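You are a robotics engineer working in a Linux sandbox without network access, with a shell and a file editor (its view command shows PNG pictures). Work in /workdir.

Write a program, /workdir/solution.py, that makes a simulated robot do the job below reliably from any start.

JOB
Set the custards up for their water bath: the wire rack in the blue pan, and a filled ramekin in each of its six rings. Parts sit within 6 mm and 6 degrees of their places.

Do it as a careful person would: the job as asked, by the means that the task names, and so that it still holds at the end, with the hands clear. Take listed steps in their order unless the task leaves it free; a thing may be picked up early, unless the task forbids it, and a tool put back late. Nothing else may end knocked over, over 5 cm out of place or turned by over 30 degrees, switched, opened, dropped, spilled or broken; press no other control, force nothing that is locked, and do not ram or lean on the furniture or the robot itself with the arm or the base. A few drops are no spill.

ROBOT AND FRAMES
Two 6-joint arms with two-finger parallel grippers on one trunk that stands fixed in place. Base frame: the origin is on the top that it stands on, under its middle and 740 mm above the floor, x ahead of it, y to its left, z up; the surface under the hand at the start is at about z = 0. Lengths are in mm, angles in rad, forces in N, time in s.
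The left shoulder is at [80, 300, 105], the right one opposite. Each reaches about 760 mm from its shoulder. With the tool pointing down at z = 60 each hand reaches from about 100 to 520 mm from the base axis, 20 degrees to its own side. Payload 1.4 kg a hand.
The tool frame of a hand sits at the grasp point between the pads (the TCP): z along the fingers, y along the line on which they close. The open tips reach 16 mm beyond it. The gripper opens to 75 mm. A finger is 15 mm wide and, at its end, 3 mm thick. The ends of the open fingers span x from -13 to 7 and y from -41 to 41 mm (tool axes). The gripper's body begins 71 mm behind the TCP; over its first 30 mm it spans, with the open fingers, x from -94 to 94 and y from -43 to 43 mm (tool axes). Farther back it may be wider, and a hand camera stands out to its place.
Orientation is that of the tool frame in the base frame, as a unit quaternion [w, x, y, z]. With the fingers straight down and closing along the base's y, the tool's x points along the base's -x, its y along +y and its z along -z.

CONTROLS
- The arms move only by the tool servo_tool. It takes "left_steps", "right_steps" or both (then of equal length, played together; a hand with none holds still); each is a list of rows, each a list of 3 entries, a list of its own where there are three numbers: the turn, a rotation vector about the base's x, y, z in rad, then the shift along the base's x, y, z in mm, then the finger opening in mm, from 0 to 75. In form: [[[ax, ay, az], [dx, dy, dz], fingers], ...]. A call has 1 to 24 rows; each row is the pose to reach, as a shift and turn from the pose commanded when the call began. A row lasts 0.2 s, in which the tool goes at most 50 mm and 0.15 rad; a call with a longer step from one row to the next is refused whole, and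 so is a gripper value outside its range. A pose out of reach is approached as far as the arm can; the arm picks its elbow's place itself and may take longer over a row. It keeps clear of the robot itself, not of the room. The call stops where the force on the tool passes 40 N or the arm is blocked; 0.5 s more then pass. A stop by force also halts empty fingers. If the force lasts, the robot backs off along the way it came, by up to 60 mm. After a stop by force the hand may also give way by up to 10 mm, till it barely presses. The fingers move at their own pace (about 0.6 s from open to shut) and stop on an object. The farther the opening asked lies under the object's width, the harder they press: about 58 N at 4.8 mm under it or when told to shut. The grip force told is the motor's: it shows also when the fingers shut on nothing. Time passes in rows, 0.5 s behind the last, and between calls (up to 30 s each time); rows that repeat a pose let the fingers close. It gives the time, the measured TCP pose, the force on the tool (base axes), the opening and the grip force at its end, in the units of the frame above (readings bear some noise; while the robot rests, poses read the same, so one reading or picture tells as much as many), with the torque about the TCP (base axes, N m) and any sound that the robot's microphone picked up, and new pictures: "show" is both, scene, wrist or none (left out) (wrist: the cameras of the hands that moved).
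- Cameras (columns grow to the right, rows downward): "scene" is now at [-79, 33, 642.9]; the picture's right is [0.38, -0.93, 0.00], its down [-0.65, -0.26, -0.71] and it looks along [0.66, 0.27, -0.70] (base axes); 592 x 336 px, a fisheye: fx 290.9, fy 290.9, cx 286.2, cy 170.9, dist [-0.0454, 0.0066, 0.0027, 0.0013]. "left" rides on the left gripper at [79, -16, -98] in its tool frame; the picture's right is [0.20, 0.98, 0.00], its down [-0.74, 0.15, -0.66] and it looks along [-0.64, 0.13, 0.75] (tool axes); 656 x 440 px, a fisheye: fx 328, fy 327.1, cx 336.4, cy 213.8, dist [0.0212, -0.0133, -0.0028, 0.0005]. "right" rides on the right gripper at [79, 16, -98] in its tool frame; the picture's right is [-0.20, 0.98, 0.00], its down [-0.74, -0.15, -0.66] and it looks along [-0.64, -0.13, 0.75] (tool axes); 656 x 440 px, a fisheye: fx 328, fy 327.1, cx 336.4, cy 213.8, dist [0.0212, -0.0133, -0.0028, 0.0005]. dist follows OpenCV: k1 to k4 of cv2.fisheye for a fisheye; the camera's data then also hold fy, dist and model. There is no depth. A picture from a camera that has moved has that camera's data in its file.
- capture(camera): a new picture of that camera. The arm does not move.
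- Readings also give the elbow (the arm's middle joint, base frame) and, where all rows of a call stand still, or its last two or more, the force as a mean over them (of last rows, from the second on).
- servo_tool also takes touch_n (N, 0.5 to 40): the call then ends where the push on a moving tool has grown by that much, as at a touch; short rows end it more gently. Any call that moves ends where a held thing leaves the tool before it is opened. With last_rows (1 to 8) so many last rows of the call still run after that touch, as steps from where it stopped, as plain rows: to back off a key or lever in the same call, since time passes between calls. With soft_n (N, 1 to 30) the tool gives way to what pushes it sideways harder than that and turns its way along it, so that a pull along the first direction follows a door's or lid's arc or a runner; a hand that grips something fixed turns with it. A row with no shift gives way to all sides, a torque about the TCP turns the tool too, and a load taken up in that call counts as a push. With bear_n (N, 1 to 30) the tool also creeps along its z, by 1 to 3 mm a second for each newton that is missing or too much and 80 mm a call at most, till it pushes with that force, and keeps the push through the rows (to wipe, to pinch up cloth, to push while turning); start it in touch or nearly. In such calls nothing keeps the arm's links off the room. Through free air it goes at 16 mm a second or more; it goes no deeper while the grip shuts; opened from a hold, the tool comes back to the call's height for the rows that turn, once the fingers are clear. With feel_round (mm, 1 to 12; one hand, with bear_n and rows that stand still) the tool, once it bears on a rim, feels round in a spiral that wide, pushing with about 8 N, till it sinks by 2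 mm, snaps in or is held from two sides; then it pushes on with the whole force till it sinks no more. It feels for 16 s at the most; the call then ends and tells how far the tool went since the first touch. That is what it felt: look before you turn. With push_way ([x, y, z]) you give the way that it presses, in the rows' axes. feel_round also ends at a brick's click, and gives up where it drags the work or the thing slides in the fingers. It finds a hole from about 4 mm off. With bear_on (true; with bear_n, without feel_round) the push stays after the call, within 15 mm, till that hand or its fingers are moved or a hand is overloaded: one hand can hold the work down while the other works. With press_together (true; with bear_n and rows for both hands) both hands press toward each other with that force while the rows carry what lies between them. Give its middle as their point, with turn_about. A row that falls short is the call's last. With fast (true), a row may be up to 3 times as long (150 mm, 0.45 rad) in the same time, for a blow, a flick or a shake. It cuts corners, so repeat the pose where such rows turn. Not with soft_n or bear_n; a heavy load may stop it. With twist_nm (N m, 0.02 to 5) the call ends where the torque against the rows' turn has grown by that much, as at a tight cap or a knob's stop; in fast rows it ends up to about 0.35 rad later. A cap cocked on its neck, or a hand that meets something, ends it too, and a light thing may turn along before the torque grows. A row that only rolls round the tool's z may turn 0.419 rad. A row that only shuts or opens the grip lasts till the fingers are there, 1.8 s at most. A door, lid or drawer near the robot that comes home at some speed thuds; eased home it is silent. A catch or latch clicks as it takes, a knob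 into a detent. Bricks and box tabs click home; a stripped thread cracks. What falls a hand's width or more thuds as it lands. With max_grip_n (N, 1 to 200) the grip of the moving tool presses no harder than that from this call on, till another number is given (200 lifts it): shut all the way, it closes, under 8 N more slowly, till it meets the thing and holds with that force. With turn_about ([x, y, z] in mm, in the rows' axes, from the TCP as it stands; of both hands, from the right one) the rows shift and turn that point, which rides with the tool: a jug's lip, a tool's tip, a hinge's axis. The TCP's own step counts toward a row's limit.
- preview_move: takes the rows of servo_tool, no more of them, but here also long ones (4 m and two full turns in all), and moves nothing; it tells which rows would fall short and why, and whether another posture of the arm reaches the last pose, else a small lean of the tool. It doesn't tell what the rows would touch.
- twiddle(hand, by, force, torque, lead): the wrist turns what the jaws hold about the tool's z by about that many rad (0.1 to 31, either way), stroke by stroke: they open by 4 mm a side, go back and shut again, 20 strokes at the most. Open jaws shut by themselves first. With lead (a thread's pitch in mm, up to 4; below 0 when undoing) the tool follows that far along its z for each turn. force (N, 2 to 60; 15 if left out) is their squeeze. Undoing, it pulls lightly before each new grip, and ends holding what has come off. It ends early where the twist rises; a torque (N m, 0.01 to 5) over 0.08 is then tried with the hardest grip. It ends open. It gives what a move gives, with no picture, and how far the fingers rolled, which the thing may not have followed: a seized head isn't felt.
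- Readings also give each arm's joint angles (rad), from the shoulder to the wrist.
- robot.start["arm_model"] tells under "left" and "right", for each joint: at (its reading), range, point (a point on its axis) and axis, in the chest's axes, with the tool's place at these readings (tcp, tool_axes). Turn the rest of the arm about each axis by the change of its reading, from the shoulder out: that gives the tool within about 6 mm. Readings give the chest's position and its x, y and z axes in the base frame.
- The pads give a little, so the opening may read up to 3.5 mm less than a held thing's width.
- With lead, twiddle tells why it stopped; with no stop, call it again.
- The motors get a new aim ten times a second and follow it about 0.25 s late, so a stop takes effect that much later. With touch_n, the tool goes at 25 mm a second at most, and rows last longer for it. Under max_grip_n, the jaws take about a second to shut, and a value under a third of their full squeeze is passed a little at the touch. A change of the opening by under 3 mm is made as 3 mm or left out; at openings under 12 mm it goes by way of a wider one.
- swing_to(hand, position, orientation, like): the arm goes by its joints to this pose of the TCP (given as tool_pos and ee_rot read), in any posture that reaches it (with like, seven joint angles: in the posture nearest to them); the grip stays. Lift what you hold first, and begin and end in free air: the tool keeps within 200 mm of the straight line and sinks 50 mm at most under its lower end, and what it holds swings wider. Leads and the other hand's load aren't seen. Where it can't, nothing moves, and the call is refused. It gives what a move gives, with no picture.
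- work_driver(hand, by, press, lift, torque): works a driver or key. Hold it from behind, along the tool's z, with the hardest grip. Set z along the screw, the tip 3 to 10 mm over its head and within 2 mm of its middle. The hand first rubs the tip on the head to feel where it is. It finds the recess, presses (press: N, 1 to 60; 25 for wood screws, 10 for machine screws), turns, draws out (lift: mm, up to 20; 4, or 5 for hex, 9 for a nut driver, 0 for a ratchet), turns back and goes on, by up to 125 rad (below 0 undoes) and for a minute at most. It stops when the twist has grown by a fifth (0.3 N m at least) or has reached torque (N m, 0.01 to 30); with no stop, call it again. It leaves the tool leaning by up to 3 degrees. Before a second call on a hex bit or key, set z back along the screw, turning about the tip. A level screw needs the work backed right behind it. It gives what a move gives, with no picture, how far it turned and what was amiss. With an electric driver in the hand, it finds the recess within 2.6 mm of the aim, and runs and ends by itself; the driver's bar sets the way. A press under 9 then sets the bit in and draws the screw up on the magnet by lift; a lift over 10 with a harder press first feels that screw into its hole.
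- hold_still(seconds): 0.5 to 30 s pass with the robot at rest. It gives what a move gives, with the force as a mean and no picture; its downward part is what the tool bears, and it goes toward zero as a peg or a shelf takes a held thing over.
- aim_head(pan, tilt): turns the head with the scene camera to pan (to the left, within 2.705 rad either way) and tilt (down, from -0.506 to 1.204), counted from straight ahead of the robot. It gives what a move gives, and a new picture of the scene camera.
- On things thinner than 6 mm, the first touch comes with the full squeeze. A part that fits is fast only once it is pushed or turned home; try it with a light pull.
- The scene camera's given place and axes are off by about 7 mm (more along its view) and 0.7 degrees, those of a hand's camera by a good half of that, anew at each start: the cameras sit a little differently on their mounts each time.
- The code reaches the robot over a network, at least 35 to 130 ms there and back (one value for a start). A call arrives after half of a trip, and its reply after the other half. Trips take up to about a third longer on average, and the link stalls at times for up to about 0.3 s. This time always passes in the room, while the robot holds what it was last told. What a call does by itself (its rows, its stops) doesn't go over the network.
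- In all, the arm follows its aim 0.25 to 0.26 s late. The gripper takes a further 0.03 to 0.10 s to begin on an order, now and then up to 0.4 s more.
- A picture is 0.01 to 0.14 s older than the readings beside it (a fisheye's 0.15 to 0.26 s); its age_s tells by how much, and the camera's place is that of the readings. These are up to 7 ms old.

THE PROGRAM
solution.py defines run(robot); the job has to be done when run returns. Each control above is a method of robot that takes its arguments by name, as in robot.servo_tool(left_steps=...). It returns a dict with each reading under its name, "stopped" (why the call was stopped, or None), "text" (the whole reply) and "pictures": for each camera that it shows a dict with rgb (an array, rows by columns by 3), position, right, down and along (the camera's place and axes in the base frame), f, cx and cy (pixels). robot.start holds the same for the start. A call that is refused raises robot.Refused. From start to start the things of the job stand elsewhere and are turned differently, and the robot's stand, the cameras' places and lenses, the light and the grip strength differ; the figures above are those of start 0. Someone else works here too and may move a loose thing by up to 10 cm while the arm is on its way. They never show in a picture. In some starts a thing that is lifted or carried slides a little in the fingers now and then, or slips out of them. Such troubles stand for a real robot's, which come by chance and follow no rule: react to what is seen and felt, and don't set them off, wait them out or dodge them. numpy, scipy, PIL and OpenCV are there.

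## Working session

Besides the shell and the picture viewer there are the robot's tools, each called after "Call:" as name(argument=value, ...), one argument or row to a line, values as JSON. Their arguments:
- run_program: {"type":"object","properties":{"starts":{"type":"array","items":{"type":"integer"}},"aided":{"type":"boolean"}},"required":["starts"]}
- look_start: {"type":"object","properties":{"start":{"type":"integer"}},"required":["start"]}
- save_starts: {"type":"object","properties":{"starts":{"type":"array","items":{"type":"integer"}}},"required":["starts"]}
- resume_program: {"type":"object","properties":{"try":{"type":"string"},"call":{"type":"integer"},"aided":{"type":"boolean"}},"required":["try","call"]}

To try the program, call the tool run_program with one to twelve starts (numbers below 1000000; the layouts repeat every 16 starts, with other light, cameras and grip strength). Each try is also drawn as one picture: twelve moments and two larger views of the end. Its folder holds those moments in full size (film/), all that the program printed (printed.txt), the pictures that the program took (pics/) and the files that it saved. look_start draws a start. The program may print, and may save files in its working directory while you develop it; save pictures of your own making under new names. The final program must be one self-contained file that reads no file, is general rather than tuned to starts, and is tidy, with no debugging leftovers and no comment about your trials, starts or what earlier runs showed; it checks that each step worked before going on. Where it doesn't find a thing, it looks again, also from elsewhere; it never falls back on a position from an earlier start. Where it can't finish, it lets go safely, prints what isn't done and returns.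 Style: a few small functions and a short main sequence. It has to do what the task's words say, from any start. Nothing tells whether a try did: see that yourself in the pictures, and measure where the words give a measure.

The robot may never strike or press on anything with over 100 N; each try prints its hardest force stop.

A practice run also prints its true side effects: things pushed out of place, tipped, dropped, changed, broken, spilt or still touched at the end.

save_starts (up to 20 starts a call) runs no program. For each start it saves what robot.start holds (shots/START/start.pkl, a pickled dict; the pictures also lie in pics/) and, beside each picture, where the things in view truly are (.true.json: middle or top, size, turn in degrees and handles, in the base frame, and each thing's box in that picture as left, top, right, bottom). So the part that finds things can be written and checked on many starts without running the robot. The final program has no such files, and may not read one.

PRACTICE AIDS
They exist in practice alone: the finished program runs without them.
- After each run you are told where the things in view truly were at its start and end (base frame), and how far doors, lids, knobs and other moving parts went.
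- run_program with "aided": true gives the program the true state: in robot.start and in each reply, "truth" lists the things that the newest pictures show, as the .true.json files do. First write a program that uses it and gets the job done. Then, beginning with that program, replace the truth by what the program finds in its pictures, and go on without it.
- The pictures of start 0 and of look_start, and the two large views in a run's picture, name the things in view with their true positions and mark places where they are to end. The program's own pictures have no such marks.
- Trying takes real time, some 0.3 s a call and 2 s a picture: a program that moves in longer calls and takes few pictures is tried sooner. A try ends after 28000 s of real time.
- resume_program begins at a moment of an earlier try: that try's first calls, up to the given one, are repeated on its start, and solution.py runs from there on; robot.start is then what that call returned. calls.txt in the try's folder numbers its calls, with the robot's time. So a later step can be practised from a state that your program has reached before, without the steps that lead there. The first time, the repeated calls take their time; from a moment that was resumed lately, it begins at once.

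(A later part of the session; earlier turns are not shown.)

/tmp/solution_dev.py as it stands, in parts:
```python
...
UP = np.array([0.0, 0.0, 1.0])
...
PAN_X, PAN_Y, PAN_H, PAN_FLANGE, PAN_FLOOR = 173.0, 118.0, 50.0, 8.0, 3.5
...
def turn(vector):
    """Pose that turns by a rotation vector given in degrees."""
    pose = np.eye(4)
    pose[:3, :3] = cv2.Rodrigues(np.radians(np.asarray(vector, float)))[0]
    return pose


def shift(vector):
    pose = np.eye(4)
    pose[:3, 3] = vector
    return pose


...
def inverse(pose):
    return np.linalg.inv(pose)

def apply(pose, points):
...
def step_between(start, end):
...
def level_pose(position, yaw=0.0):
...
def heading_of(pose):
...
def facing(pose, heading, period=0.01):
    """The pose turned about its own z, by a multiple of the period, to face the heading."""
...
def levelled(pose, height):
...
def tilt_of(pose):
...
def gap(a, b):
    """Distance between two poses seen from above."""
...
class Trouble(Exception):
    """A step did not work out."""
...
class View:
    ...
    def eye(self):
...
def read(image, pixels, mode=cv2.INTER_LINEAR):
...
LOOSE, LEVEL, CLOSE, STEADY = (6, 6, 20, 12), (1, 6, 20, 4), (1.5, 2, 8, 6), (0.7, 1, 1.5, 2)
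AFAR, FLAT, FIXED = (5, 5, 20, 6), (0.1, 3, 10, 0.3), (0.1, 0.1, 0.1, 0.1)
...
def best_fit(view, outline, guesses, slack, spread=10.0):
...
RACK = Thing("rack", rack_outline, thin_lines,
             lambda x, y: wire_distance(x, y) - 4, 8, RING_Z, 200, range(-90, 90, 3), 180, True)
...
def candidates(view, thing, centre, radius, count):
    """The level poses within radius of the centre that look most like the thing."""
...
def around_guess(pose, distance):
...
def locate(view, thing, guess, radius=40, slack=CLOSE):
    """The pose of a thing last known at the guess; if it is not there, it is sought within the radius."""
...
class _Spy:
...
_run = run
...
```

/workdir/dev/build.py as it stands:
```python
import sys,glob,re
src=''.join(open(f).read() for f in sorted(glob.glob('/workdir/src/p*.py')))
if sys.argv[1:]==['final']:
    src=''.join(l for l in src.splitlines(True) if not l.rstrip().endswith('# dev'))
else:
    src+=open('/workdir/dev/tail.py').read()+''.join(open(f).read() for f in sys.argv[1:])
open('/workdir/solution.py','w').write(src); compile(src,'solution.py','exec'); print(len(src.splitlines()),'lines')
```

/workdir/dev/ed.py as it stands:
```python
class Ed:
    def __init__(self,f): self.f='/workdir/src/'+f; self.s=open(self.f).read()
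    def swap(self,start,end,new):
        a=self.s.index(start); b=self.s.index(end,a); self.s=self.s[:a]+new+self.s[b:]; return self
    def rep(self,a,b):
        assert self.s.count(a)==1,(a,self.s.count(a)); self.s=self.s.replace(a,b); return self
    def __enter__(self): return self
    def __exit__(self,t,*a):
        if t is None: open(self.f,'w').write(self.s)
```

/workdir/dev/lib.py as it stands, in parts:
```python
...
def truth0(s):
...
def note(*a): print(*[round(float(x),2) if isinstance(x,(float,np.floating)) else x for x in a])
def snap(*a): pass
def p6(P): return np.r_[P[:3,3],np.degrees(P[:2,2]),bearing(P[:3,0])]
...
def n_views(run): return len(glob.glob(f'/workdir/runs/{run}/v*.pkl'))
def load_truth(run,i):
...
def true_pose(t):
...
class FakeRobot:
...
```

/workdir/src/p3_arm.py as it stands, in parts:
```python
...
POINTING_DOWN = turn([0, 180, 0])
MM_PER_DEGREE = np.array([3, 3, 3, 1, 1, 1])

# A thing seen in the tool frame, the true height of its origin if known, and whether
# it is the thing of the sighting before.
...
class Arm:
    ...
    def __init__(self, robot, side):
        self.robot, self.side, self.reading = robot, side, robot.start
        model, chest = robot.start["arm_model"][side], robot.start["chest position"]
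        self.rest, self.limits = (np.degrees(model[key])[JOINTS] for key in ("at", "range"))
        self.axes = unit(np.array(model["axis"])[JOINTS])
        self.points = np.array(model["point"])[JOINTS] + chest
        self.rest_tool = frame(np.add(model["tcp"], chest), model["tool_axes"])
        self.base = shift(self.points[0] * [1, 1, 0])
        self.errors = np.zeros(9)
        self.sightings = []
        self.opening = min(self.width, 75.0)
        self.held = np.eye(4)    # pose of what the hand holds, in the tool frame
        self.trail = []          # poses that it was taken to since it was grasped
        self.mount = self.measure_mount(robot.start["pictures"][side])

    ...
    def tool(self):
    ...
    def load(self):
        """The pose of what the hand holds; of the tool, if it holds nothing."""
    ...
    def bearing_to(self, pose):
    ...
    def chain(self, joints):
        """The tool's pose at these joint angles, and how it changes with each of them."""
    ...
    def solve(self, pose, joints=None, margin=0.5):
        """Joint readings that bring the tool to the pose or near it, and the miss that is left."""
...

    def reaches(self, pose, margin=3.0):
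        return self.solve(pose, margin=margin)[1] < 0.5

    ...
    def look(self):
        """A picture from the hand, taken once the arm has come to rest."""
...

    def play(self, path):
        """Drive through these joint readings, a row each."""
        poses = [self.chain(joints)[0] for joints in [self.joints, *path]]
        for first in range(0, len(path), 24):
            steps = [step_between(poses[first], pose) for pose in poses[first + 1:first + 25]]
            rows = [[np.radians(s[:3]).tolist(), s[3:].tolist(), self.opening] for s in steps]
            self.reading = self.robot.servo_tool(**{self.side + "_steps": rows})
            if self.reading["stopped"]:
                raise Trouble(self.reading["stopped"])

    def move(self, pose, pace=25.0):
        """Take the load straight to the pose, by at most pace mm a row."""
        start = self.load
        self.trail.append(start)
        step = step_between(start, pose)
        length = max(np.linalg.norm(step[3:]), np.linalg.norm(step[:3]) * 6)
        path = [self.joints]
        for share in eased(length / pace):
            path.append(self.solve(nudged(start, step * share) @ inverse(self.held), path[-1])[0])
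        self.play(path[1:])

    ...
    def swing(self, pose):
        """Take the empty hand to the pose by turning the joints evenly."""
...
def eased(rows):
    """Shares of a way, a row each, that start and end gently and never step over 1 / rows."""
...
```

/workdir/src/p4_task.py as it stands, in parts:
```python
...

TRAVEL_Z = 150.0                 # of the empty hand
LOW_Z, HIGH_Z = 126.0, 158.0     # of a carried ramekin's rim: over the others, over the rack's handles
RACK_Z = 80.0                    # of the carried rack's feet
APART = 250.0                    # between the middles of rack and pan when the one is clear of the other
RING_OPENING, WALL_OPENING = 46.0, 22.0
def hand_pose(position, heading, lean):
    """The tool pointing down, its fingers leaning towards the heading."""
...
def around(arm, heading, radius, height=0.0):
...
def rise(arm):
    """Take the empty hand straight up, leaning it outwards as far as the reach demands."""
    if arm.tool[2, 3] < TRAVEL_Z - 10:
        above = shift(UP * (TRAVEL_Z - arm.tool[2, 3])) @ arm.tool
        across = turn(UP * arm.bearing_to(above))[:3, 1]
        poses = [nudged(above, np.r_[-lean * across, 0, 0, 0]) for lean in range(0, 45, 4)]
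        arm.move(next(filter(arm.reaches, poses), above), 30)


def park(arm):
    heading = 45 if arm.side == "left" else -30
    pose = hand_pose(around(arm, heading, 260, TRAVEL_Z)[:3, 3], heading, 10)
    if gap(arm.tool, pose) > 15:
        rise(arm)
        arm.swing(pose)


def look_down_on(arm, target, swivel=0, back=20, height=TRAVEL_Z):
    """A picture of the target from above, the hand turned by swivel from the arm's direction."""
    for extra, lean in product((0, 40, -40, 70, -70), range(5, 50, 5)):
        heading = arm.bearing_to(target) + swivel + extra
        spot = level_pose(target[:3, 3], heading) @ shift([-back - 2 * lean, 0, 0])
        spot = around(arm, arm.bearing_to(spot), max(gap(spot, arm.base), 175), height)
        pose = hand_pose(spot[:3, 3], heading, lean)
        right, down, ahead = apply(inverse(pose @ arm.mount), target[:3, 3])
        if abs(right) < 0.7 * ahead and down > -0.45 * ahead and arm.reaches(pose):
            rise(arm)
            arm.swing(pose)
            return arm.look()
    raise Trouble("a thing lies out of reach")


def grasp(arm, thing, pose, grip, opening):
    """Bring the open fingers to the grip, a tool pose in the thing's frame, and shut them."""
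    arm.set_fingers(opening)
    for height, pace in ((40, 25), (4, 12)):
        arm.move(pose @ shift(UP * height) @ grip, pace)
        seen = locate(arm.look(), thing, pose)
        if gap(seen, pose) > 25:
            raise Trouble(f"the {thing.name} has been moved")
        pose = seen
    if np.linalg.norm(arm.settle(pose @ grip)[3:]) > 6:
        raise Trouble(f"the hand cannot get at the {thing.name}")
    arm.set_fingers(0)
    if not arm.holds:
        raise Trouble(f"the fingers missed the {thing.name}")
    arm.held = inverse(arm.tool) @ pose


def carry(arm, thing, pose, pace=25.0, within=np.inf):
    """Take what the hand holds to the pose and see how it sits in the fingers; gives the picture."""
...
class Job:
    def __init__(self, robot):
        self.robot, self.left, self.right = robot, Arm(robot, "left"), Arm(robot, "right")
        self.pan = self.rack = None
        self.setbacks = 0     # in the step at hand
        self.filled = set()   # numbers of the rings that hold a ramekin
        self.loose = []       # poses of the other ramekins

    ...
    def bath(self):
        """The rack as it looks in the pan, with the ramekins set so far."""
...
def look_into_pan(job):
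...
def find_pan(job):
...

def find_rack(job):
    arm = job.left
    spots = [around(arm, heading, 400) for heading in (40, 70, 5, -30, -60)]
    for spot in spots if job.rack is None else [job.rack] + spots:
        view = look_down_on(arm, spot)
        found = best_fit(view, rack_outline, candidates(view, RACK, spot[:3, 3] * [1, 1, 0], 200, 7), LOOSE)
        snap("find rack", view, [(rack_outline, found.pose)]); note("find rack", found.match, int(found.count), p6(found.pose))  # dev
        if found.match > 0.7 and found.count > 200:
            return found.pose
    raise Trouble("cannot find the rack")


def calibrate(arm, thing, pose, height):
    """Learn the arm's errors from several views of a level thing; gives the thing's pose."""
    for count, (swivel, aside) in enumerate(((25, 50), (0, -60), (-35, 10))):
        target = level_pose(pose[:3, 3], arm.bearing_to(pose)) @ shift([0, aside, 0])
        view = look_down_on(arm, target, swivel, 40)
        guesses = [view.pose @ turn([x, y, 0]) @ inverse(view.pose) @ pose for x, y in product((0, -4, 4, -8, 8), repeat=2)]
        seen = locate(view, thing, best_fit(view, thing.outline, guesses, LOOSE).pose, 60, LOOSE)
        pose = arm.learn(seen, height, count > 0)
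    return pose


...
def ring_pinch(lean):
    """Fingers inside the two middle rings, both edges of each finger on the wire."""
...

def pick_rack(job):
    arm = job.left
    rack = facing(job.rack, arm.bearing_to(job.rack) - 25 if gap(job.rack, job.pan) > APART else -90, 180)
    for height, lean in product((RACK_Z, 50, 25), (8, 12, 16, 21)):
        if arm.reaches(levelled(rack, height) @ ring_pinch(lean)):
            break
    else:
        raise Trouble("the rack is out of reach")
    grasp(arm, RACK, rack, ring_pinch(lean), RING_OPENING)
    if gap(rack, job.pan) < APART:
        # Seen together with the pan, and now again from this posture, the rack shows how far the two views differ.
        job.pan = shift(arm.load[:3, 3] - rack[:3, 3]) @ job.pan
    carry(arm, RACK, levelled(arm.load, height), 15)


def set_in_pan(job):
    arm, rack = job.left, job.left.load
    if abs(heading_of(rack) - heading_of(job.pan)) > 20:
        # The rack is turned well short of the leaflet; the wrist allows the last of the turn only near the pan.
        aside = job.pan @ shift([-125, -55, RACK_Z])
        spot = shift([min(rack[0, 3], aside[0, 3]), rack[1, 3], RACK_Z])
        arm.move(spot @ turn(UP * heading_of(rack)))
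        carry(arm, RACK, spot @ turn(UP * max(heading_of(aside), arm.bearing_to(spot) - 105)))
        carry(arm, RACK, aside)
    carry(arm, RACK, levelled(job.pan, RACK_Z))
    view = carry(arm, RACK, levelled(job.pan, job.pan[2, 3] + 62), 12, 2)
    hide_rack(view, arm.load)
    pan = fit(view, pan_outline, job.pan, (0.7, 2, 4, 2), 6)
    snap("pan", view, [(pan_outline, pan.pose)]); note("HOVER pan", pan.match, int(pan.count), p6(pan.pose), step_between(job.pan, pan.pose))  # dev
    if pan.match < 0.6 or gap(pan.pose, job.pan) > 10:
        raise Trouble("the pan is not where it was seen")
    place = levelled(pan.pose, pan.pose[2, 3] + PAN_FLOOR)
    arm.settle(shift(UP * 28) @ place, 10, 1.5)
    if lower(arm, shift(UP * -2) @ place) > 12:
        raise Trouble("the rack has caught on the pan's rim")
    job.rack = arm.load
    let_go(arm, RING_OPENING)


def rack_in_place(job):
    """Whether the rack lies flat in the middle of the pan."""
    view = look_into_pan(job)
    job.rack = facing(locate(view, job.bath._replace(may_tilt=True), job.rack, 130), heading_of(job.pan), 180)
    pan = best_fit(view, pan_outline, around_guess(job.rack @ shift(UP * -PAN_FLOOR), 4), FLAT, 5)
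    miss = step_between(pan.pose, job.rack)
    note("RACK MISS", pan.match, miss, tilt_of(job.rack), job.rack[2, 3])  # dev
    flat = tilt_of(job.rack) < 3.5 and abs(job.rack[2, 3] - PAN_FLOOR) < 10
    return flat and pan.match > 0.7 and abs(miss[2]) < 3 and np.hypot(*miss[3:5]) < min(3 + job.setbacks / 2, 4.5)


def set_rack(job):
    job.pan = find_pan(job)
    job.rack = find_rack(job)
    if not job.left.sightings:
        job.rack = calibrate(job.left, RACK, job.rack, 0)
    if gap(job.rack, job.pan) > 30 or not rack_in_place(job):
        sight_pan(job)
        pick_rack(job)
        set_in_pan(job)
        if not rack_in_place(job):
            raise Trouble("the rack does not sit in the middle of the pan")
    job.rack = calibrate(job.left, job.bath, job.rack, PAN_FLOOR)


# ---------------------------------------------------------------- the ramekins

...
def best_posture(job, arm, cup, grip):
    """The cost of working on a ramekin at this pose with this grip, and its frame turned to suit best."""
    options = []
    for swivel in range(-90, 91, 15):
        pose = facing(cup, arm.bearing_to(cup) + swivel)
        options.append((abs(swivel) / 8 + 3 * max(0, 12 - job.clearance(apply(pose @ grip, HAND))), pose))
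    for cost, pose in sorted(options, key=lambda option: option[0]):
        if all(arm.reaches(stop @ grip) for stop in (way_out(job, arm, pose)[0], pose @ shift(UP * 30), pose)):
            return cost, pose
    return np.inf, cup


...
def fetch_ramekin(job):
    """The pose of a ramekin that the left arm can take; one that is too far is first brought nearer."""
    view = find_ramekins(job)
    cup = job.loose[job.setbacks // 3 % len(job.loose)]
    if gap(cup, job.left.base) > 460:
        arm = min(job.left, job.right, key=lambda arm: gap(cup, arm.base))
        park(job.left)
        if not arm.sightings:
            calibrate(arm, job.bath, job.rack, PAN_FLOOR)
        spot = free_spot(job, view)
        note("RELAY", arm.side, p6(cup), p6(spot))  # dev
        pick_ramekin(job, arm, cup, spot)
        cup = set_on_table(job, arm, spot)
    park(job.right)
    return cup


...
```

```bash
cd /workdir; cat > /tmp/e.py <<'E'
exec(open('/workdir/dev/ed.py').read())
with Ed('p3_arm.py') as e:
    e.rep('''MM_PER_DEGREE = np.array([3, 3, 3, 1, 1, 1])
''','''MM_PER_DEGREE = np.array([3, 3, 3, 1, 1, 1])
SPARE_RANGE = np.array([3, 3, 3, 8, 3, 3])   # what a plan leaves unused of each joint's range
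''')
    e.rep('''    def reaches(self, pose, margin=3.0):
        return self.solve(pose, margin=margin)[1] < 0.5''','''    def reaches(self, pose):
        return self.solve(pose, margin=SPARE_RANGE)[1] < 0.5''')
    e.swap('    def play(self, path):','    def move(self, pose','''    def send(self, steps):
        rows = [[np.radians(step[:3]).tolist(), step[3:].tolist(), self.opening] for step in steps]
        self.reading = self.robot.servo_tool(**{self.side + "_steps": rows})
        if self.reading["stopped"]:
            raise Trouble(self.reading["stopped"])

    def play(self, path):
        """Drive through these joint readings, a row each; if the hand stays far behind, stop pressing."""
        poses = [self.chain(joints)[0] for joints in [self.joints, *path]]
        for first in range(0, len(path), 24):
            self.send([step_between(poses[first], pose) for pose in poses[first + 1:first + 25]])
        lag = step_between(poses[-1], self.chain(self.joints)[0])
        if np.linalg.norm(lag[3:]) > 24:
            self.send([lag * share for share in eased(4)])
            raise Trouble("the hand is held up")

''')
    e.rep('''        self.opening = min(self.width, 75.0)
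''','''        self.opening = min(self.width, 75.0)
        self.cruise = 150.0      # height at which the empty hand travels
''')
with Ed('p4_task.py') as e:
    e.rep('''TRAVEL_Z = 150.0                 # of the empty hand
''','''TRAVEL_Z, WARY_Z = 150.0, 175.0  # of the empty hand; while the rack may lie propped on the pan's rim
''')
    e.rep('''    if arm.tool[2, 3] < TRAVEL_Z - 10:
        above = shift(UP * (TRAVEL_Z - arm.tool[2, 3])) @ arm.tool''','''    if arm.tool[2, 3] < arm.cruise - 10:
        above = shift(UP * (arm.cruise - arm.tool[2, 3])) @ arm.tool''')
    e.rep("around(arm, heading, 260, TRAVEL_Z)[:3, 3], heading, 10)","around(arm, heading, 260, arm.cruise)[:3, 3], heading, 15)")
    e.swap('def look_down_on(','def grasp(','''def look_down_on(arm, target, swivel=0, back=20, height=None):
    """A picture of the target from above, the hand turned by swivel from the arm's direction."""
    for farther, extra, lean in product((0, 70, 140), (0, 40, -40, 70, -70), range(5, 50, 5)):
        heading = arm.bearing_to(target) + swivel + extra
        spot = level_pose(target[:3, 3], heading) @ shift([-back - farther - 2 * lean, 0, 0])
        spot = around(arm, arm.bearing_to(spot), max(gap(spot, arm.base), 175), height or arm.cruise)
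        pose = hand_pose(spot[:3, 3], heading, lean)
        right, down, ahead = apply(inverse(pose @ arm.mount), target[:3, 3])
        if abs(right) < 0.7 * ahead and down > -0.45 * ahead and arm.reaches(pose):
            rise(arm)
            arm.swing(pose)
            return arm.look()
    raise Trouble("a thing lies out of reach")


''')
    e.swap('def find_rack(job):','def calibrate(','''def find_rack(job):
    arm = job.left
    spots = [around(arm, heading, 400) for heading in (40, 70, 5, -30, -60)]
    for spot in spots if job.rack is None else [job.rack] + spots:
        for _ in range(2):   # what is only glimpsed gets a second look
            view = look_down_on(arm, spot)
            found = best_fit(view, rack_outline, candidates(view, RACK, spot[:3, 3] * [1, 1, 0], 200, 7), LOOSE)
            snap("find rack", view, [(rack_outline, found.pose)]); note("find rack", found.match, int(found.count), p6(found.pose))  # dev
            if found.match > 0.7 and found.count > 200:
                return found.pose
            if found.match < 0.55:
                break
            spot = found.pose
    raise Trouble("cannot find the rack")


''')
    e.rep("pose @ shift(UP * 30), pose)):","pose @ shift(UP * 40), pose)):")
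    e.rep("        if not arm.sightings:\n            calibrate","        if not arm.sightings and job.setbacks < 2:\n            calibrate")
    e.rep('''    place = levelled(pan.pose, pan.pose[2, 3] + PAN_FLOOR)
''','''    place = levelled(pan.pose, pan.pose[2, 3] + PAN_FLOOR) @ shift([-2, 0, 0])   # the leaning hand slides on as it bears down
''')
E
python3 /tmp/e.py; cat > dev/plan2.py <<'E'
exec(open('/workdir/dev/lib.py').read())
for s in range(16):
    job=Job(FakeRobot(s)); th=truth0(s)
    try:
        job.pan=facing([true_pose(t) for t in th if t['name']=='enamel pan'][0],-90,180)
        job.rack=[true_pose(t) for t in th if t['name']=='wire rack'][0]
    except IndexError: print(s,'no truth'); continue
    arm=job.left; rack=facing(job.rack,arm.bearing_to(job.rack)-25,180)
    out=[]
    for sp in (3,8):
        SPARE_RANGE[3]=sp
        out.append(next(((h,l) for h,l in product((80,50,25),(8,12,16,21,26)) if arm.reaches(levelled(rack,h)@ring_pinch(l))),None))
    l=out[1][1]
    print(s,p6(job.rack)[[0,1,5]],round(gap(rack,arm.base)),out,p6(job.pan)[[0,1,5]],[arm.solve(levelled(job.pan,z)@ring_pinch(l))[0].round() for z in (80,)])
E
OMP_NUM_THREADS=1 python3 dev/plan2.py
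```

```text
0 [358. 568.  -3.] 401 [(80, 8), (80, 8)] [395. 216. -91.] [array([ 16.,  16.,  90.,  72.,  82., -75.])]
1 [354. 580.  -5.] 406 [(80, 8), (80, 8)] [376. 221. -89.] [array([ 16.,  12.,  95.,  70.,  82., -73.])]
2 [353. 549.   0.] 385 [(80, 8), (80, 8)] [369. 240. -88.] [array([ 13.,  10.,  98.,  70.,  82., -74.])]
3 [341. 539.   5.] 369 [(80, 8), (80, 8)] [370. 217. -89.] [array([ 17.,  11.,  97.,  70.,  82., -72.])]
4 [344. 558.   5.] 384 [(80, 8), (80, 8)] [389. 224. -90.] [array([ 15.,  15.,  92.,  71.,  82., -75.])]
5 [344. 550.   1.] 378 [(80, 8), (80, 8)] [391. 242. -89.] [array([ 12.,  14.,  93.,  71.,  82., -77.])]
6 [346. 577.  -5.] 398 [(80, 8), (80, 8)] [391. 218. -90.] [array([ 16.,  15.,  91.,  71.,  82., -74.])]
7 [328. 522.   3.] 348 [(80, 8), (80, 8)] [329. 200. -87.] [array([ 23.,   4., 105.,  68.,  83., -64.])]
8 [383. 575.  -1.] 424 [(80, 8), (80, 8)] [372. 227. -89.] [array([ 15.,  11.,  97.,  70.,  82., -73.])]
9 [414. 566.   0.] 443 [(80, 8), (80, 8)] [386. 235. -86.] [array([ 14.,  13.,  94.,  71.,  82., -72.])]
10 [340. 570.  -8.] 389 [(80, 8), (80, 8)] [373. 244. -95.] [array([ 13.,  10.,  98.,  71.,  82., -82.])]
11 [299. 530.  -5.] 332 [(80, 8), (80, 8)] [338. 166. -88.] [array([ 28.,   8., 100.,  68.,  83., -60.])]
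12 [362. 578.  -1.] 410 [(80, 8), (80, 8)] [374. 209. -90.] [array([ 18.,  12.,  95.,  70.,  82., -71.])]
13 [371. 572.  -2.] 413 [(80, 8), (80, 8)] [368. 230. -90.] [array([ 15.,  10.,  98.,  70.,  82., -75.])]
14 [346. 551.   5.] 381 [(80, 8), (80, 8)] [376. 243. -89.] [array([ 13.,  11.,  97.,  71.,  82., -76.])]
15 [370. 565.   2.] 408 [(80, 8), (80, 8)] [377. 248. -92.] [array([ 12.,  11.,  97.,  71.,  82., -80.])]
```

```bash
cd /workdir; cat > /tmp/e.py <<'E'
exec(open('/workdir/dev/ed.py').read())
with Ed('p4_task.py') as e:
    e.swap('def pick_rack(job):','def set_in_pan(','''def pick_rack(job):
    arm, sighted = job.left, job.rack
    seen = locate(look_down_on(arm, sighted), RACK, sighted, 130, LOOSE)
    seen = facing(seen, arm.bearing_to(seen) - 25 if gap(seen, job.pan) > APART else -90, 180)
    for height, rack, lean in product((RACK_Z, 50, 25), (seen, seen @ turn(UP * 180)), (8, 12, 16, 21, 2, 26)):
        if all(arm.reaches(stop @ ring_pinch(lean)) for stop in (rack, rack @ shift(UP * 40), levelled(rack, height))):
            break
    else:
        raise Trouble("the rack is out of reach")
    note("PICK RACK", height, lean, p6(rack))  # dev
    grasp(arm, RACK, rack, ring_pinch(lean), RING_OPENING)
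    if gap(sighted, job.pan) < 30:
        # Seen together with the pan, and now again from this posture, the rack shows how far the two views differ.
        job.pan = shift(arm.load[:3, 3] - sighted[:3, 3]) @ job.pan
    carry(arm, RACK, levelled(arm.load, height), 15)


''')
    e.rep('''        arm.move(spot @ turn(UP * heading_of(rack)))
        carry(arm, RACK, spot @ turn(UP * max(heading_of(aside), arm.bearing_to(spot) - 105)))
''','''        turned = max(heading_of(aside), arm.bearing_to(spot) - 100)
        for heading in (heading_of(rack), (heading_of(rack) + turned) / 2):
            arm.move(spot @ turn(UP * heading))
        carry(arm, RACK, spot @ turn(UP * turned))
''')
    e.rep('''def set_rack(job):
    job.pan = find_pan(job)
''','''def set_rack(job):
    job.left.cruise = WARY_Z
    job.pan = find_pan(job)
''')
    e.rep('''    job.rack = calibrate(job.left, job.bath, job.rack, PAN_FLOOR)


''','''    job.left.cruise = TRAVEL_Z
    job.rack = calibrate(job.left, job.bath, job.rack, PAN_FLOOR)


''')
    e.rep('''TRAVEL_Z, WARY_Z = 150.0, 175.0  # of the empty hand; while the rack may lie propped on the pan's rim
''','''WARY_Z = 175.0                   # of the empty hand while the rack may lie propped on the pan's rim
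''')
with Ed('p3_arm.py') as e:
    e.rep("self.cruise = 150.0      # height","self.cruise = TRAVEL_Z   # height")
    e.rep("MM_PER_DEGREE = np","TRAVEL_Z = 150.0\nMM_PER_DEGREE = np")
E
python3 /tmp/e.py; ls dev; cat dev/resume*.py 2>/dev/null
```

```text
base.py
bias.py
build.py
cam.py
cupm.py
e1.py
e2.py
e3.py
e4.py
ed.py
final.py
fing.pkl
fingerfit.py
kin.py
lib.py
mont.py
obs.pkl
plan2.py
probe_body.py
rackfit.py
rackposes.pkl
rackposes2.pkl
ramfit.py
reach3.py
score.py
show.py
t1.py
t10.py
t11.py
t12.py
t13.py
t14.py
t15.py
t16.py
t17.py
t18.py
t19.py
t2.py
t20.py
t21.py
t22.py
t23.py
t24.py
t25.py
t26.py
t27.py
t28.py
t29.py
t3.py
t30.py
t31.py
t32.py
t33.py
t34.py
t35.py
t36.py
t37.py
t38.py
t39.py
t4.py
t40.py
t41.py
t42.py
t43.py
t44.py
t45.py
t46.py
t47.py
t48.py
t49.py
t5.py
t50.py
t6.py
t7.py
t8.py
t9.py
tail.py
v.py
```

```bash
cd /workdir; grep -n " 68.6 s\| 70.2 s" runs/024_start18/calls.txt; cat > dev/resume.py <<'E'

_Spy_getattr = _Spy.__getattr__
def run(robot):
    spy = _Spy(robot)
    if "arm_model" not in robot.start or "left" not in robot.start.get("pictures", {}):
        start = dict(_pk.load(open('/workdir/shots/2/start.pkl', 'rb')))
        r = robot.servo_tool(left_steps=[[[0, 0, 0], [0, 0, 60 * k / 6], 60] for k in (1, 2, 3, 4, 5, 6, 6)])
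        r = robot.hold_still(seconds=1)
        start.update({k: v for k, v in r.items() if k != "pictures"})
        start["pictures"] = {s: robot.capture(camera=s)["pictures"][s] for s in ("left", "right")}
        spy.start = start
    _run(spy)
E
cat > dev/onlyrack.py <<'E'

def fill_ring(job, ring): pass
E
python3 dev/build.py dev/resume.py dev/onlyrack.py
```

```text
41:41 68.6 s servo_tool
42:42 70.2 s servo_tool
1259 lines
```

Call:
resume_program(
  try="024_start18",
  call=41,
  aided=true,
)

```text
start 18: the program crashed; ended at 613 s after 359 calls; force stops 0; side effects: none; picture: runs/027_start18/film.png
truly, at the start (base frame, mm): enamel pan middle [369.0, 240.0, 25.0], turned -88.0 degrees; wire rack middle [353.0, 549.0, 47.0], turned 0.0 degrees; filled ramekin middle [165.0, -206.0, 30.0], turned 12.0 degrees; filled ramekin middle [326.0, -152.0, 34.0], turned -75.0 degrees; filled ramekin middle [468.0, -247.0, 30.0], turned 55.0 degrees; filled ramekin middle [188.0, 108.0, 24.0], turned -96.0 degrees; filled ramekin middle [344.0, -35.0, 34.0], turned -6.0 degrees; filled ramekin middle [528.0, -106.0, 30.0], turned -141.0 degrees; bath leaflet middle [630.0, 223.0, 133.0], turned -89.0 degrees; ramekin board middle [335.0, -93.0, 5.0], turned -98.0 degrees
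truly, at the end (base frame, mm): enamel pan middle [369.0, 240.0, 25.0], turned -88.0 degrees; wire rack middle [369.0, 245.0, 51.0], turned 92.0 degrees; filled ramekin middle [165.0, -206.0, 30.0], turned 12.0 degrees; filled ramekin middle [326.0, -152.0, 34.0], turned -75.0 degrees; filled ramekin middle [468.0, -247.0, 30.0], turned 55.0 degrees; filled ramekin middle [188.0, 108.0, 24.0], turned -96.0 degrees; filled ramekin middle [344.0, -35.0, 34.0], turned -6.0 degrees; filled ramekin middle [528.0, -106.0, 30.0], turned -141.0 degrees; bath leaflet middle [630.0, 223.0, 133.0], turned -89.0 degrees; ramekin board middle [335.0, -93.0, 5.0], turned -98.0 degrees
Setback: the rack does not sit in the middle of the pan
Setback: the rack does not sit in the middle of the pan
Setback: the rack does not sit in the middle of the pan
Setback: the rack does not sit in the middle of the pan
Setback: the rack does not sit in the middle of the pan
Setback: the rack does not sit in the middle of the pan
Setback: the rack does not sit in the middle of the pan
too many setbacks
```

```bash
cd /workdir; python3 dev/final.py 027; python3 dev/bias.py 027; grep -v "^    \.\|snap" runs/027_start18/log.txt | cut -c1-150 | head -70
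```

```text
== 027_start18
   RACK MISS 1.0 [-0.  -0.  -0.  -0.8  5.4  3.3] 0. true [-0. -1.  6.]
   SETBACK 176.6 the rack does not sit in the middle of the pan
   RACK MISS 1.0 [-0.   0.   0.1 -0.8  5.5  3.3] 0. true [-0. -1.  6.]
   RACK MISS 1.0 [-0.   0.  -0.1  0.   2.4  3.3] 0. true [-1. -1.  3.]
   SETBACK 250.8 the rack does not sit in the middle of the pan
   RACK MISS 1.0 [-0.   0.  -0.1 -0.1  2.3  3.3] 0. true [-1. -1.  3.]
   RACK MISS 1.0 [-0.   0.   0.   1.6  4.4  3.3] 0. true [-0.  1.  5.]
   SETBACK 324.0 the rack does not sit in the middle of the pan
   RACK MISS 1.0 [-0.   0.   0.   1.6  4.6  3.3] 0. true [-0.  1.  5.]
   RACK MISS 1.0 [-0.   0.  -0.1  0.1  3.   3.3] 0. true [-1. -1.  3.]
   SETBACK 394.0 the rack does not sit in the middle of the pan
   RACK MISS 1.0 [-0.   0.  -0.1  0.1  3.   3.3] 0. true [-1. -1.  3.]
   RACK MISS 1.0 [-0.   0.  -0.1 -0.   3.2  3.3] 0. true [-1. -1.  3.]
   SETBACK 469.0 the rack does not sit in the middle of the pan
   RACK MISS 1.0 [-0.   0.  -0.2 -0.1  3.2  3.3] 0. true [-1. -1.  3.]
   RACK MISS 0.99 [-0.   0.  -0.2  0.9  2.5  3.2] 0 true [-1.  0.  3.]
   SETBACK 539.6 the rack does not sit in the middle of the pan
   RACK MISS 1.0 [-0.   0.  -0.2  0.7  2.4  3.3] 0. true [-1.  0.  3.]
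   RACK MISS 1.0 [-0.   0.   0.   1.   4.3  3.2] 0. true [-0.  0.  5.]
   SETBACK 613.2 the rack does not sit in the middle of the pan
start18 -1.1,1.4@31 | 0.3,2.8@22 | 0.3,1.8@12 | -1.2,2.1@7 | 0.5,3.0@4 | 0.2,2.8@2 | 0.5,2.8@2 | => [-0.8  5.4]
start18 -0.9,2.0@32 | 0.3,2.0@23 | 0.4,2.6@13 | -1.5,2.1@6 | 0.9,2.6@4 | 0.7,1.9@4 | 0.8,1.9@3 | => [0.  2.4]
start18 -0.3,2.9@30 | 1.5,2.6@24 | 0.2,2.2@14 | -1.2,2.5@8 | 1.8,2.0@4 | 1.8,2.6@3 | 2.4,2.0@3 | => [1.6 4.4]
start18 -0.8,1.5@31 | 1.0,1.8@23 | -0.3,2.2@13 | 0.2,2.1@7 | 0.5,2.4@3 | 1.0,3.0@2 | 1.1,2.5@2 | => [0.1 3. ]
start18 -0.7,2.5@30 | 2.3,1.1@24 | -0.6,2.4@15 | -0.1,2.3@7 | 0.4,2.6@4 | 0.5,2.5@2 | 0.3,2.6@2 | => [-0.   3.2]
start18 -0.3,1.9@31 | 1.4,1.5@23 | -2.4,2.4@13 | 0.7,1.7@6 | 1.2,2.5@3 | 1.4,3.5@2 | 1.2,3.2@2 | => [0.9 2.5]
start18 -0.3,2.5@31 | 1.0,2.0@23 | -1.3,2.1@15 | 0.1,1.8@7 | 1.1,3.1@4 | 0.6,3.7@2 | 1.1,3.3@3 | => [1.  4.3]
head pan 0.99 203 [378.1 240.2   0.3   0.9  -0.7 -88.4]
find rack 0.89 310 [307.9 437.3  35.6   0.   12.  -83.1]
rack 0.86 324 [308.3 437.1  36.7   0.   12.  -83.3] d [ 0. -0.  0.  0.  0. -0.]
learn left [-0.  -0.8 -0.2 -0.9  2.8 -0.2 -4.4 -8.5 -7.5] [301.8 446.   33.9   0.    8.6 -83.1]
rack 0.86 400 [308.8 445.2  39.5  -1.4   9.1 -83. ] d [ 0.  0.  0.  0.  0. -0.]
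learn left [ -0.   -1.2   0.2   1.3   1.3   1.7   6.7  -2.7 -13. ] [306.  436.3  28.6  -0.3  11.7 -81.1]
rack 0.88 454 [303.1 434.4  24.1   0.9  12.  -80.7] d [ 0. -0.  0.  0. -0.  0.]
learn left [  0.1  -1.7   0.5   1.5   0.2   1.1   8.8   0.4 -19.9] [308.  431.3  19.1   0.3  12.5 -81.8]
pan 0.93 106 [369.6 244.5 -14.5  -0.7  -0.3 -88. ] d [  0.3  -0.7   0.3  -8.5   4.3 -14.5]
rack 0.86 412 [308.  434.3  21.2  -0.4  12.4 -81.8] d [ 0.1 -0.7  0.1 -0.   3.   2.1]
PICK RACK 80.0 8 [308.  434.3  21.2  -0.4  12.4  98.2]
rack 0.92 239 [309.3 431.   22.1   0.1  12.   97.9] d [ 0.4  0.4 -0.4  1.3 -3.2  0.9]
rack 0.87 207 [310.7 430.3  22.2   0.1  11.8  97.8] d [ 0.2  0.  -0.1  1.5 -0.7  0.1]
rack 0.87 181 [306.9 429.7  67.9   1.8   1.   97.8] d [-0.2 -0.  -0.  -0.1 -0.3 -0.2]
rack 0.84 174 [307.8 427.8  80.    0.3   2.  -72.1] d [ 0.1 -0.2 -0.1  0.1 -0.1  0.1]
rack 0.84 175 [308.1 365.9  65.7  -0.3  -0.1 -88.1] d [ 0.1  0.2  0.1  0.1 -0.  -0.4]
rack 0.81 165 [367.6 248.1  79.7  -0.6  -0.6 -88.5] d [-0.  -0.3  0.   0.2  0.2  0.6]
CREPT [-0.  -0.  -0.1 -0.1 -0.6  0. ]
rack 0.85 176 [369.3 243.   46.8   0.4   0.2 -87.9] d [-0.2  0.2  0.1 -0.2 -0.4 -0.5]
HOVER pan 0.87 59 [370.7 244.5 -13.3  -0.8  -0.9 -87.9] [ 0.5 -0.1  0.2  1.1 -0.   1.2]
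rack 0.9 453 [370.5 249.7 -11.6  -0.6  -0.5 -87.8] d [ 0.3 -0.3 -0.1 -0.7  2.5 -0.8]
RACK MISS 1.0 [-0.  -0.  -0.  -0.8  5.4  3.3] 0.72 -11.62
SETBACK 176.6 the rack does not sit in the middle of the pan
head pan 1.0 206 [378.  240.1   0.6   1.1  -0.7 -88.3]
find rack 0.86 433 [369.1 249.1 -13.5  -0.1  -0.5 -87.9]
rack 0.91 450 [370.9 249.4 -11.4  -0.5  -0.5 -87.9] d [ 0.  -0.4  0.   1.8  0.3  2.1]
RACK MISS 1.0 [-0.   0.   0.1 -0.8  5.5  3.3] 0.73 -11.43
pan 1.0 115 [370.3 244.9 -14.8  -0.5  -0.4 -87.9] d [  0.4  -0.5   0.4  -7.6   4.8 -14.8]
rack 0.88 449 [370.5 251.2 -12.8  -0.3  -0.4 -87.7] d [-0.1  0.2  0.2 -0.4  1.8 -1.3]
PICK RACK 80.0 8 [370.5 251.2 -12.8  -0.3  -0.4 -87.7]
rack 0.88 234 [370.1 247.7 -10.3  -0.3  -0.6 -88.1] d [ 0.2  0.  -0.4 -0.4 -3.5  2.5]
rack 0.87 212 [370.9 246.3  -9.8  -0.4  -0.5 -88.2] d [-0.1 -0.1 -0.1  0.8 -1.4  0.5]
rack 0.85 174 [367.9 247.1  67.8   1.9  -0.5 -88. ] d [-0.   0.1  0.1 -0.5  0.7 -0.7]
rack 0.83 169 [369.9 242.5  80.5   0.3   0.3 -88.3] d [ 0.  -0.1 -0.   0.1  0.1  0.2]
CREPT [ 0.   0.1  0.  -0.   0.  -0.6]
rack 0.83 171 [369.9 241.6  48.2   0.2   0.1 -87.7] d [-0.3  0.2  0.  -0.1 -0.2 -0.1]
HOVER pan 0.87 59 [371.4 241.9 -13.5  -0.5  -1.  -87.9] [ 0.5 -0.  -0.   1.1  0.1 -0.3]
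rack 0.9 457 [371.8 247.6 -11.5  -0.7  -0.5 -88. ] d [ 0.6 -0.4  0.1 -0.4  3.8 -1. ]
RACK MISS 1.0 [-0.   0.  -0.1  0.   2.4  3.3] 0.85 -11.48
SETBACK 250.8 the rack does not sit in the middle of the pan
head pan 1.0 206 [377.8 240.    0.8   1.1  -0.6 -88.4]
find rack 0.91 458 [370.6 245.9 -13.2  -0.   -0.4 -88.3]
CREPT [-0.  -0.1 -0.1  0.2 -0.6  0.5]
rack 0.9 444 [371.7 246.  -11.3  -0.6  -0.4 -88.2] d [ 0.  -0.6  0.1  1.1  0.1  1.9]
RACK MISS 1.0 [-0.   0.  -0.1 -0.1  2.3  3.3] 0.74 -11.25
pan 1.0 114 [370.1 245.5 -14.2  -0.8  -0.2 -88. ] d [  0.2  -0.8   0.4  -7.7   5.5 -14.2]
rack 0.9 455 [371.1 247.7 -12.7  -0.2  -0.4 -88. ] d [-0.   0.4  0.2 -0.6  1.8 -1.5]
PICK RACK 80.0 8 [371.1 247.7 -12.7  -0.2  -0.4 -88. ]
CREPT [-0.  -0.1  0.   0.6 -0.1  0.5]
rack 0.88 234 [371.1 244.4 -10.2  -0.3  -0.6 -88.4] d [ 0.2 -0.  -0.4  0.  -3.3  2.6]
CREPT [ 0.  -0.  -0.1 -0.1 -0.6  0. ]
rack 0.84 203 [370.9 243.5 -10.7  -0.2  -0.7 -88.5] d [ 0.   0.1 -0.1 -0.1 -0.9 -0.5]
rack 0.85 174 [368.  242.8  67.6   1.4  -0.2 -88.4] d [-0.2 -0.2  0.2  0.5 -0.2 -0. ]
rack 0.81 164 [370.2 243.1  80.1   0.4   0.  -88. ] d [-0.  -0.1  0.   0.1 -0.   0.1]
rack 0.87 177 [369.  242.6  49.6  -0.2   0.2 -88.1] d [-0.   0.1  0.  -0.1 -0.1 -0.1]
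HOVER pan 0.83 60 [371.2 243.1 -13.4  -0.8  -0.9 -88. ] [ 0.6 -0.1  0.1  1.8  0.   0.2]
rack 0.9 452 [373.1 249.4 -11.4  -0.6  -0.5 -87.9] d [ 0.5  0.2 -0.  -0.5  4.3 -1.1]
RACK MISS 1.0 [-0.   0.   0.   1.6  4.4  3.3] 0.84 -11.43
SETBACK 324.0 the rack does not sit in the middle of the pan
head pan 1.0 206 [378.1 240.1   0.7   1.1  -0.6 -88.4]
find rack 0.89 446 [371.9 247.8 -13.1  -0.1  -0.4 -88.1]
rack 0.89 443 [372.3 248.6 -12.1  -0.5  -0.5 -88. ] d [ 0.1 -0.4  0.2  0.4  0.7  1. ]
RACK MISS 1.0 [-0.   0.   0.   1.6  4.6  3.3] 0.76 -12.1
pan 1.0 114 [370.7 245.  -14.2  -0.7  -0.4 -87.9] d [  0.4  -0.7   0.5  -7.3   4.9 -14.2]
rack 0.88 448 [372.5 250.3 -13.1  -0.2  -0.4 -87.7] d [-0.1  0.4  0.3  0.2  1.7 -1. ]
PICK RACK 80.0 8 [372.5 250.3 -13.1  -0.2  -0.4 -87.7]
CREPT [-0.  -0.1 -0.2  0.1 -1.  -0. ]
rack 0.88 234 [372.1 246.8 -10.7  -0.2  -0.7 -88.2] d [ 0.2 -0.  -0.5 -0.4 -3.5  2.5]
rack 0.85 204 [372.5 245.7 -10.   -0.3  -0.5 -88.2] d [-0.1 -0.1  0.   0.3 -1.2  0.6]
CREPT [-0.  -0.1  0.   0.4  0.5 -0. ]
```

```bash
cd /workdir; cat > dev/drift.py <<'E'
exec(open('/workdir/dev/lib.py').read())
np.set_printoptions(precision=0)
for run in sorted(sum([glob.glob(f'/workdir/runs/{a}*') for a in sys.argv[1:]],[])):
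    run=os.path.basename(run); out=[]; last=None
    for i in range(n_views(run)):
        th,_=load_truth(run,i)
        try: T,R=[facing([true_pose(t) for t in th if t['name']==n][0],-90,180) for n in ('enamel pan','wire rack')]
        except (IndexError,TypeError): continue
        m=step_between(T,R)[2:]
        if gap(T,R)<20 and m[3]<6:
            now=np.r_[m[:3],T[:2,3]]
            if last is None or np.abs(now-last).max()>1.5: out.append(f'{i}:{m[:3]}'+(f' pan{T[:2,3]}' if last is not None and np.abs(now-last)[3:].max()>1.5 else '')); last=now
    print(run[4:],*out)
E
python3 dev/drift.py 022 023 024
```

```text
start14 15:[-0. -1. -3.]
start10 15:[ 0. -4. -4.] 26:[ 0. -3. -1.]
start11 15:[ 0. -2. -4.] 26:[ 1.  0. -3.]
start12 15:[ 0. -1. -1.]
start13 15:[ 0. -2. -1.]
start15 15:[-0. -2. -4.]
start8 15:[-0. -2. -2.]
start9 15:[ 1.  3. -4.] 26:[-0.  2.  0.]
start16 15:[ 1.  1. -4.] 26:[ 1.  1. -1.]
start17 15:[-1. -2. -3.]
start18 40:[-0. -1. -2.]
start19 15:[-0.  0. -2.]
start20 15:[ 0. -2. -3.] 26:[ 0. -1. -5.] 37:[ 0. -2. -2.]
start21 15:[-0. -2. -3.]
start22 15:[ 0. -2. -2.]
start23 15:[ 0. -1. -1.]
start25 15:[ 1.  2. -3.]
start31 15:[-0.  1. -2.]
```

```bash
cd /workdir; cat > /tmp/e.py <<'E'
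exec(open('/workdir/dev/ed.py').read())
with Ed('p4_task.py') as e:
    e.rep('''    place = levelled(pan.pose, pan.pose[2, 3] + PAN_FLOOR) @ shift([-2, 0, 0])   # the leaning hand slides on as it bears down
''','''    place = levelled(pan.pose, pan.pose[2, 3] + PAN_FLOOR) @ shift([*-job.drift, 0])
''')
    e.rep('''        self.setbacks = 0     # in the step at hand
''','''        self.setbacks = 0     # in the step at hand
        self.drift = np.array([1.5, 0.0])   # of the rack, in its axes, as the leaning hand bears down on it
''')
    e.swap('def rack_in_place(job):','def set_rack(','''def rack_in_place(job, just_set=False):
    """Whether the rack lies flat in the middle of the pan."""
    view = look_into_pan(job)
    job.rack = facing(locate(view, job.bath._replace(may_tilt=True), job.rack, 130), heading_of(job.pan), 180)
    pan = best_fit(view, pan_outline, around_guess(job.rack @ shift(UP * -PAN_FLOOR), 4), FLAT, 5)
    miss = inverse(pan.pose) @ job.rack
    note("RACK MISS", pan.match, step_between(pan.pose, job.rack), tilt_of(job.rack), job.rack[2, 3])  # dev
    if pan.match < 0.7 or tilt_of(job.rack) > 3.5 or job.rack[2, 3] > PAN_H / 2:
        return False
    if just_set:
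        job.drift += miss[:2, 3] / 2
    return abs(heading_of(miss)) < 3 and gap(miss, np.eye(4)) < min(3.2 + job.setbacks / 2, 4.5)


''')
    e.rep('''        if not rack_in_place(job):
            raise''','''        if not rack_in_place(job, just_set=True):
            raise''')
E
python3 /tmp/e.py; python3 dev/build.py
```

```text
1249 lines
```

Call:
run_program(
  starts=[21,18,17],
  aided=true,
)

```text
start 21: the program ran to its end; ended at 993 s after 649 calls; force stops 0; side effects: none; picture: runs/028_start21/film.png
truly, at the start (base frame, mm): enamel pan middle [391.0, 242.0, 25.0], turned -89.0 degrees; wire rack middle [344.0, 550.0, 47.0], turned 1.0 degrees; filled ramekin middle [191.0, -228.0, 30.0], turned -33.0 degrees; filled ramekin middle [354.0, -242.0, 30.0], turned -84.0 degrees; filled ramekin middle [542.0, -225.0, 31.0], turned 31.0 degrees; filled ramekin middle [233.0, -8.0, 34.0], turned -95.0 degrees; filled ramekin middle [371.0, -46.0, 34.0], turned 0.0 degrees; filled ramekin middle [490.0, -50.0, 34.0], turned 23.0 degrees; ramekin board middle [369.0, -105.0, 5.0], turned -92.0 degrees; bath leaflet middle [628.0, 245.0, 133.0], turned -91.0 degrees
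truly, at the end (base frame, mm): enamel pan middle [391.0, 242.0, 25.0], turned -89.0 degrees; wire rack middle [390.0, 242.0, 51.0], turned -89.0 degrees; filled ramekin middle [447.0, 133.0, 37.0], turned 91.0 degrees; filled ramekin middle [335.0, 241.0, 37.0], turned 1.0 degrees; filled ramekin middle [337.0, 134.0, 37.0], turned 114.0 degrees; filled ramekin middle [441.0, 350.0, 37.0], turned -25.0 degrees; filled ramekin middle [445.0, 243.0, 37.0], turned 48.0 degrees; filled ramekin middle [335.0, 348.0, 37.0], turned -83.0 degrees; ramekin board middle [369.0, -105.0, 5.0], turned -92.0 degrees
Setback: cannot see the rack
Setback: stopped in row 4 (left hand): the held thing left the tool; the commanded pose is now the measured one
Setback: stopped in row 10 (left hand): the held thing left the tool; the commanded pose is now the measured one
Setback: stopped in row 7 (right hand): the held thing left the tool; the commanded pose is now the measured one
The rack and all six ramekins are set.

start 18: the program ran to its end; ended at 894 s after 573 calls; force stops 0; side effects: none; picture: runs/028_start18/film.png
truly, at the start (base frame, mm): enamel pan middle [369.0, 240.0, 25.0], turned -88.0 degrees; wire rack middle [353.0, 549.0, 47.0], turned 0.0 degrees; filled ramekin middle [165.0, -206.0, 30.0], turned 12.0 degrees; filled ramekin middle [326.0, -152.0, 34.0], turned -75.0 degrees; filled ramekin middle [468.0, -247.0, 30.0], turned 55.0 degrees; filled ramekin middle [188.0, 108.0, 24.0], turned -96.0 degrees; filled ramekin middle [344.0, -35.0, 34.0], turned -6.0 degrees; filled ramekin middle [528.0, -106.0, 30.0], turned -141.0 degrees; bath leaflet middle [630.0, 223.0, 133.0], turned -89.0 degrees; ramekin board middle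 [335.0, -93.0, 5.0], turned -98.0 degrees
truly, at the end (base frame, mm): enamel pan middle [369.0, 240.0, 25.0], turned -88.0 degrees; wire rack middle [367.0, 238.0, 51.0], turned -88.0 degrees; filled ramekin middle [423.0, 130.0, 37.0], turned 27.0 degrees; filled ramekin middle [310.0, 345.0, 37.0], turned 50.0 degrees; filled ramekin middle [313.0, 237.0, 37.0], turned -179.0 degrees; filled ramekin middle [418.0, 348.0, 37.0], turned -26.0 degrees; filled ramekin middle [422.0, 240.0, 37.0], turned 37.0 degrees; filled ramekin middle [316.0, 129.0, 37.0], turned -17.0 degrees; ramekin board middle [335.0, -93.0, 5.0], turned -98.0 degrees
Setback: stopped in row 7 (left hand): the held thing left the tool; the commanded pose is now the measured one
The rack and all six ramekins are set.

start 17: the program ran to its end; ended at 1143 s after 752 calls; force stops 0; side effects: none; picture: runs/028_start17/film.png
truly, at the start (base frame, mm): enamel pan middle [376.0, 221.0, 25.0], turned -89.0 degrees; wire rack middle [354.0, 580.0, 47.0], turned -5.0 degrees; filled ramekin middle [211.0, -231.0, 24.0], turned -176.0 degrees; filled ramekin middle [345.0, -165.0, 34.0], turned -75.0 degrees; filled ramekin middle [537.0, -241.0, 29.0], turned 157.0 degrees; filled ramekin middle [178.0, 101.0, 24.0], turned 7.0 degrees; filled ramekin middle [361.0, -47.0, 34.0], turned -6.0 degrees; filled ramekin middle [479.0, -64.0, 34.0], turned 17.0 degrees; ramekin board middle [353.0, -106.0, 5.0], turned -98.0 degrees; bath leaflet middle [623.0, 230.0, 133.0], turned -90.0 degrees
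truly, at the end (base frame, mm): enamel pan middle [376.0, 221.0, 25.0], turned -89.0 degrees; wire rack middle [373.0, 220.0, 51.0], turned -89.0 degrees; filled ramekin middle [430.0, 112.0, 37.0], turned 140.0 degrees; filled ramekin middle [318.0, 328.0, 37.0], turned 113.0 degrees; filled ramekin middle [321.0, 112.0, 37.0], turned -66.0 degrees; filled ramekin middle [426.0, 328.0, 37.0], turned 68.0 degrees; filled ramekin middle [428.0, 220.0, 37.0], turned 148.0 degrees; filled ramekin middle [321.0, 220.0, 37.0], turned 119.0 degrees; ramekin board middle [353.0, -106.0, 5.0], turned -98.0 degrees
Setback: stopped in row 7 (right hand): the held thing left the tool; the commanded pose is now the measured one
Setback: stopped in row 4 (left hand): the held thing left the tool; the commanded pose is now the measured one
Setback: the ramekin does not sit right in ring 3
The rack and all six ramekins are set.
```

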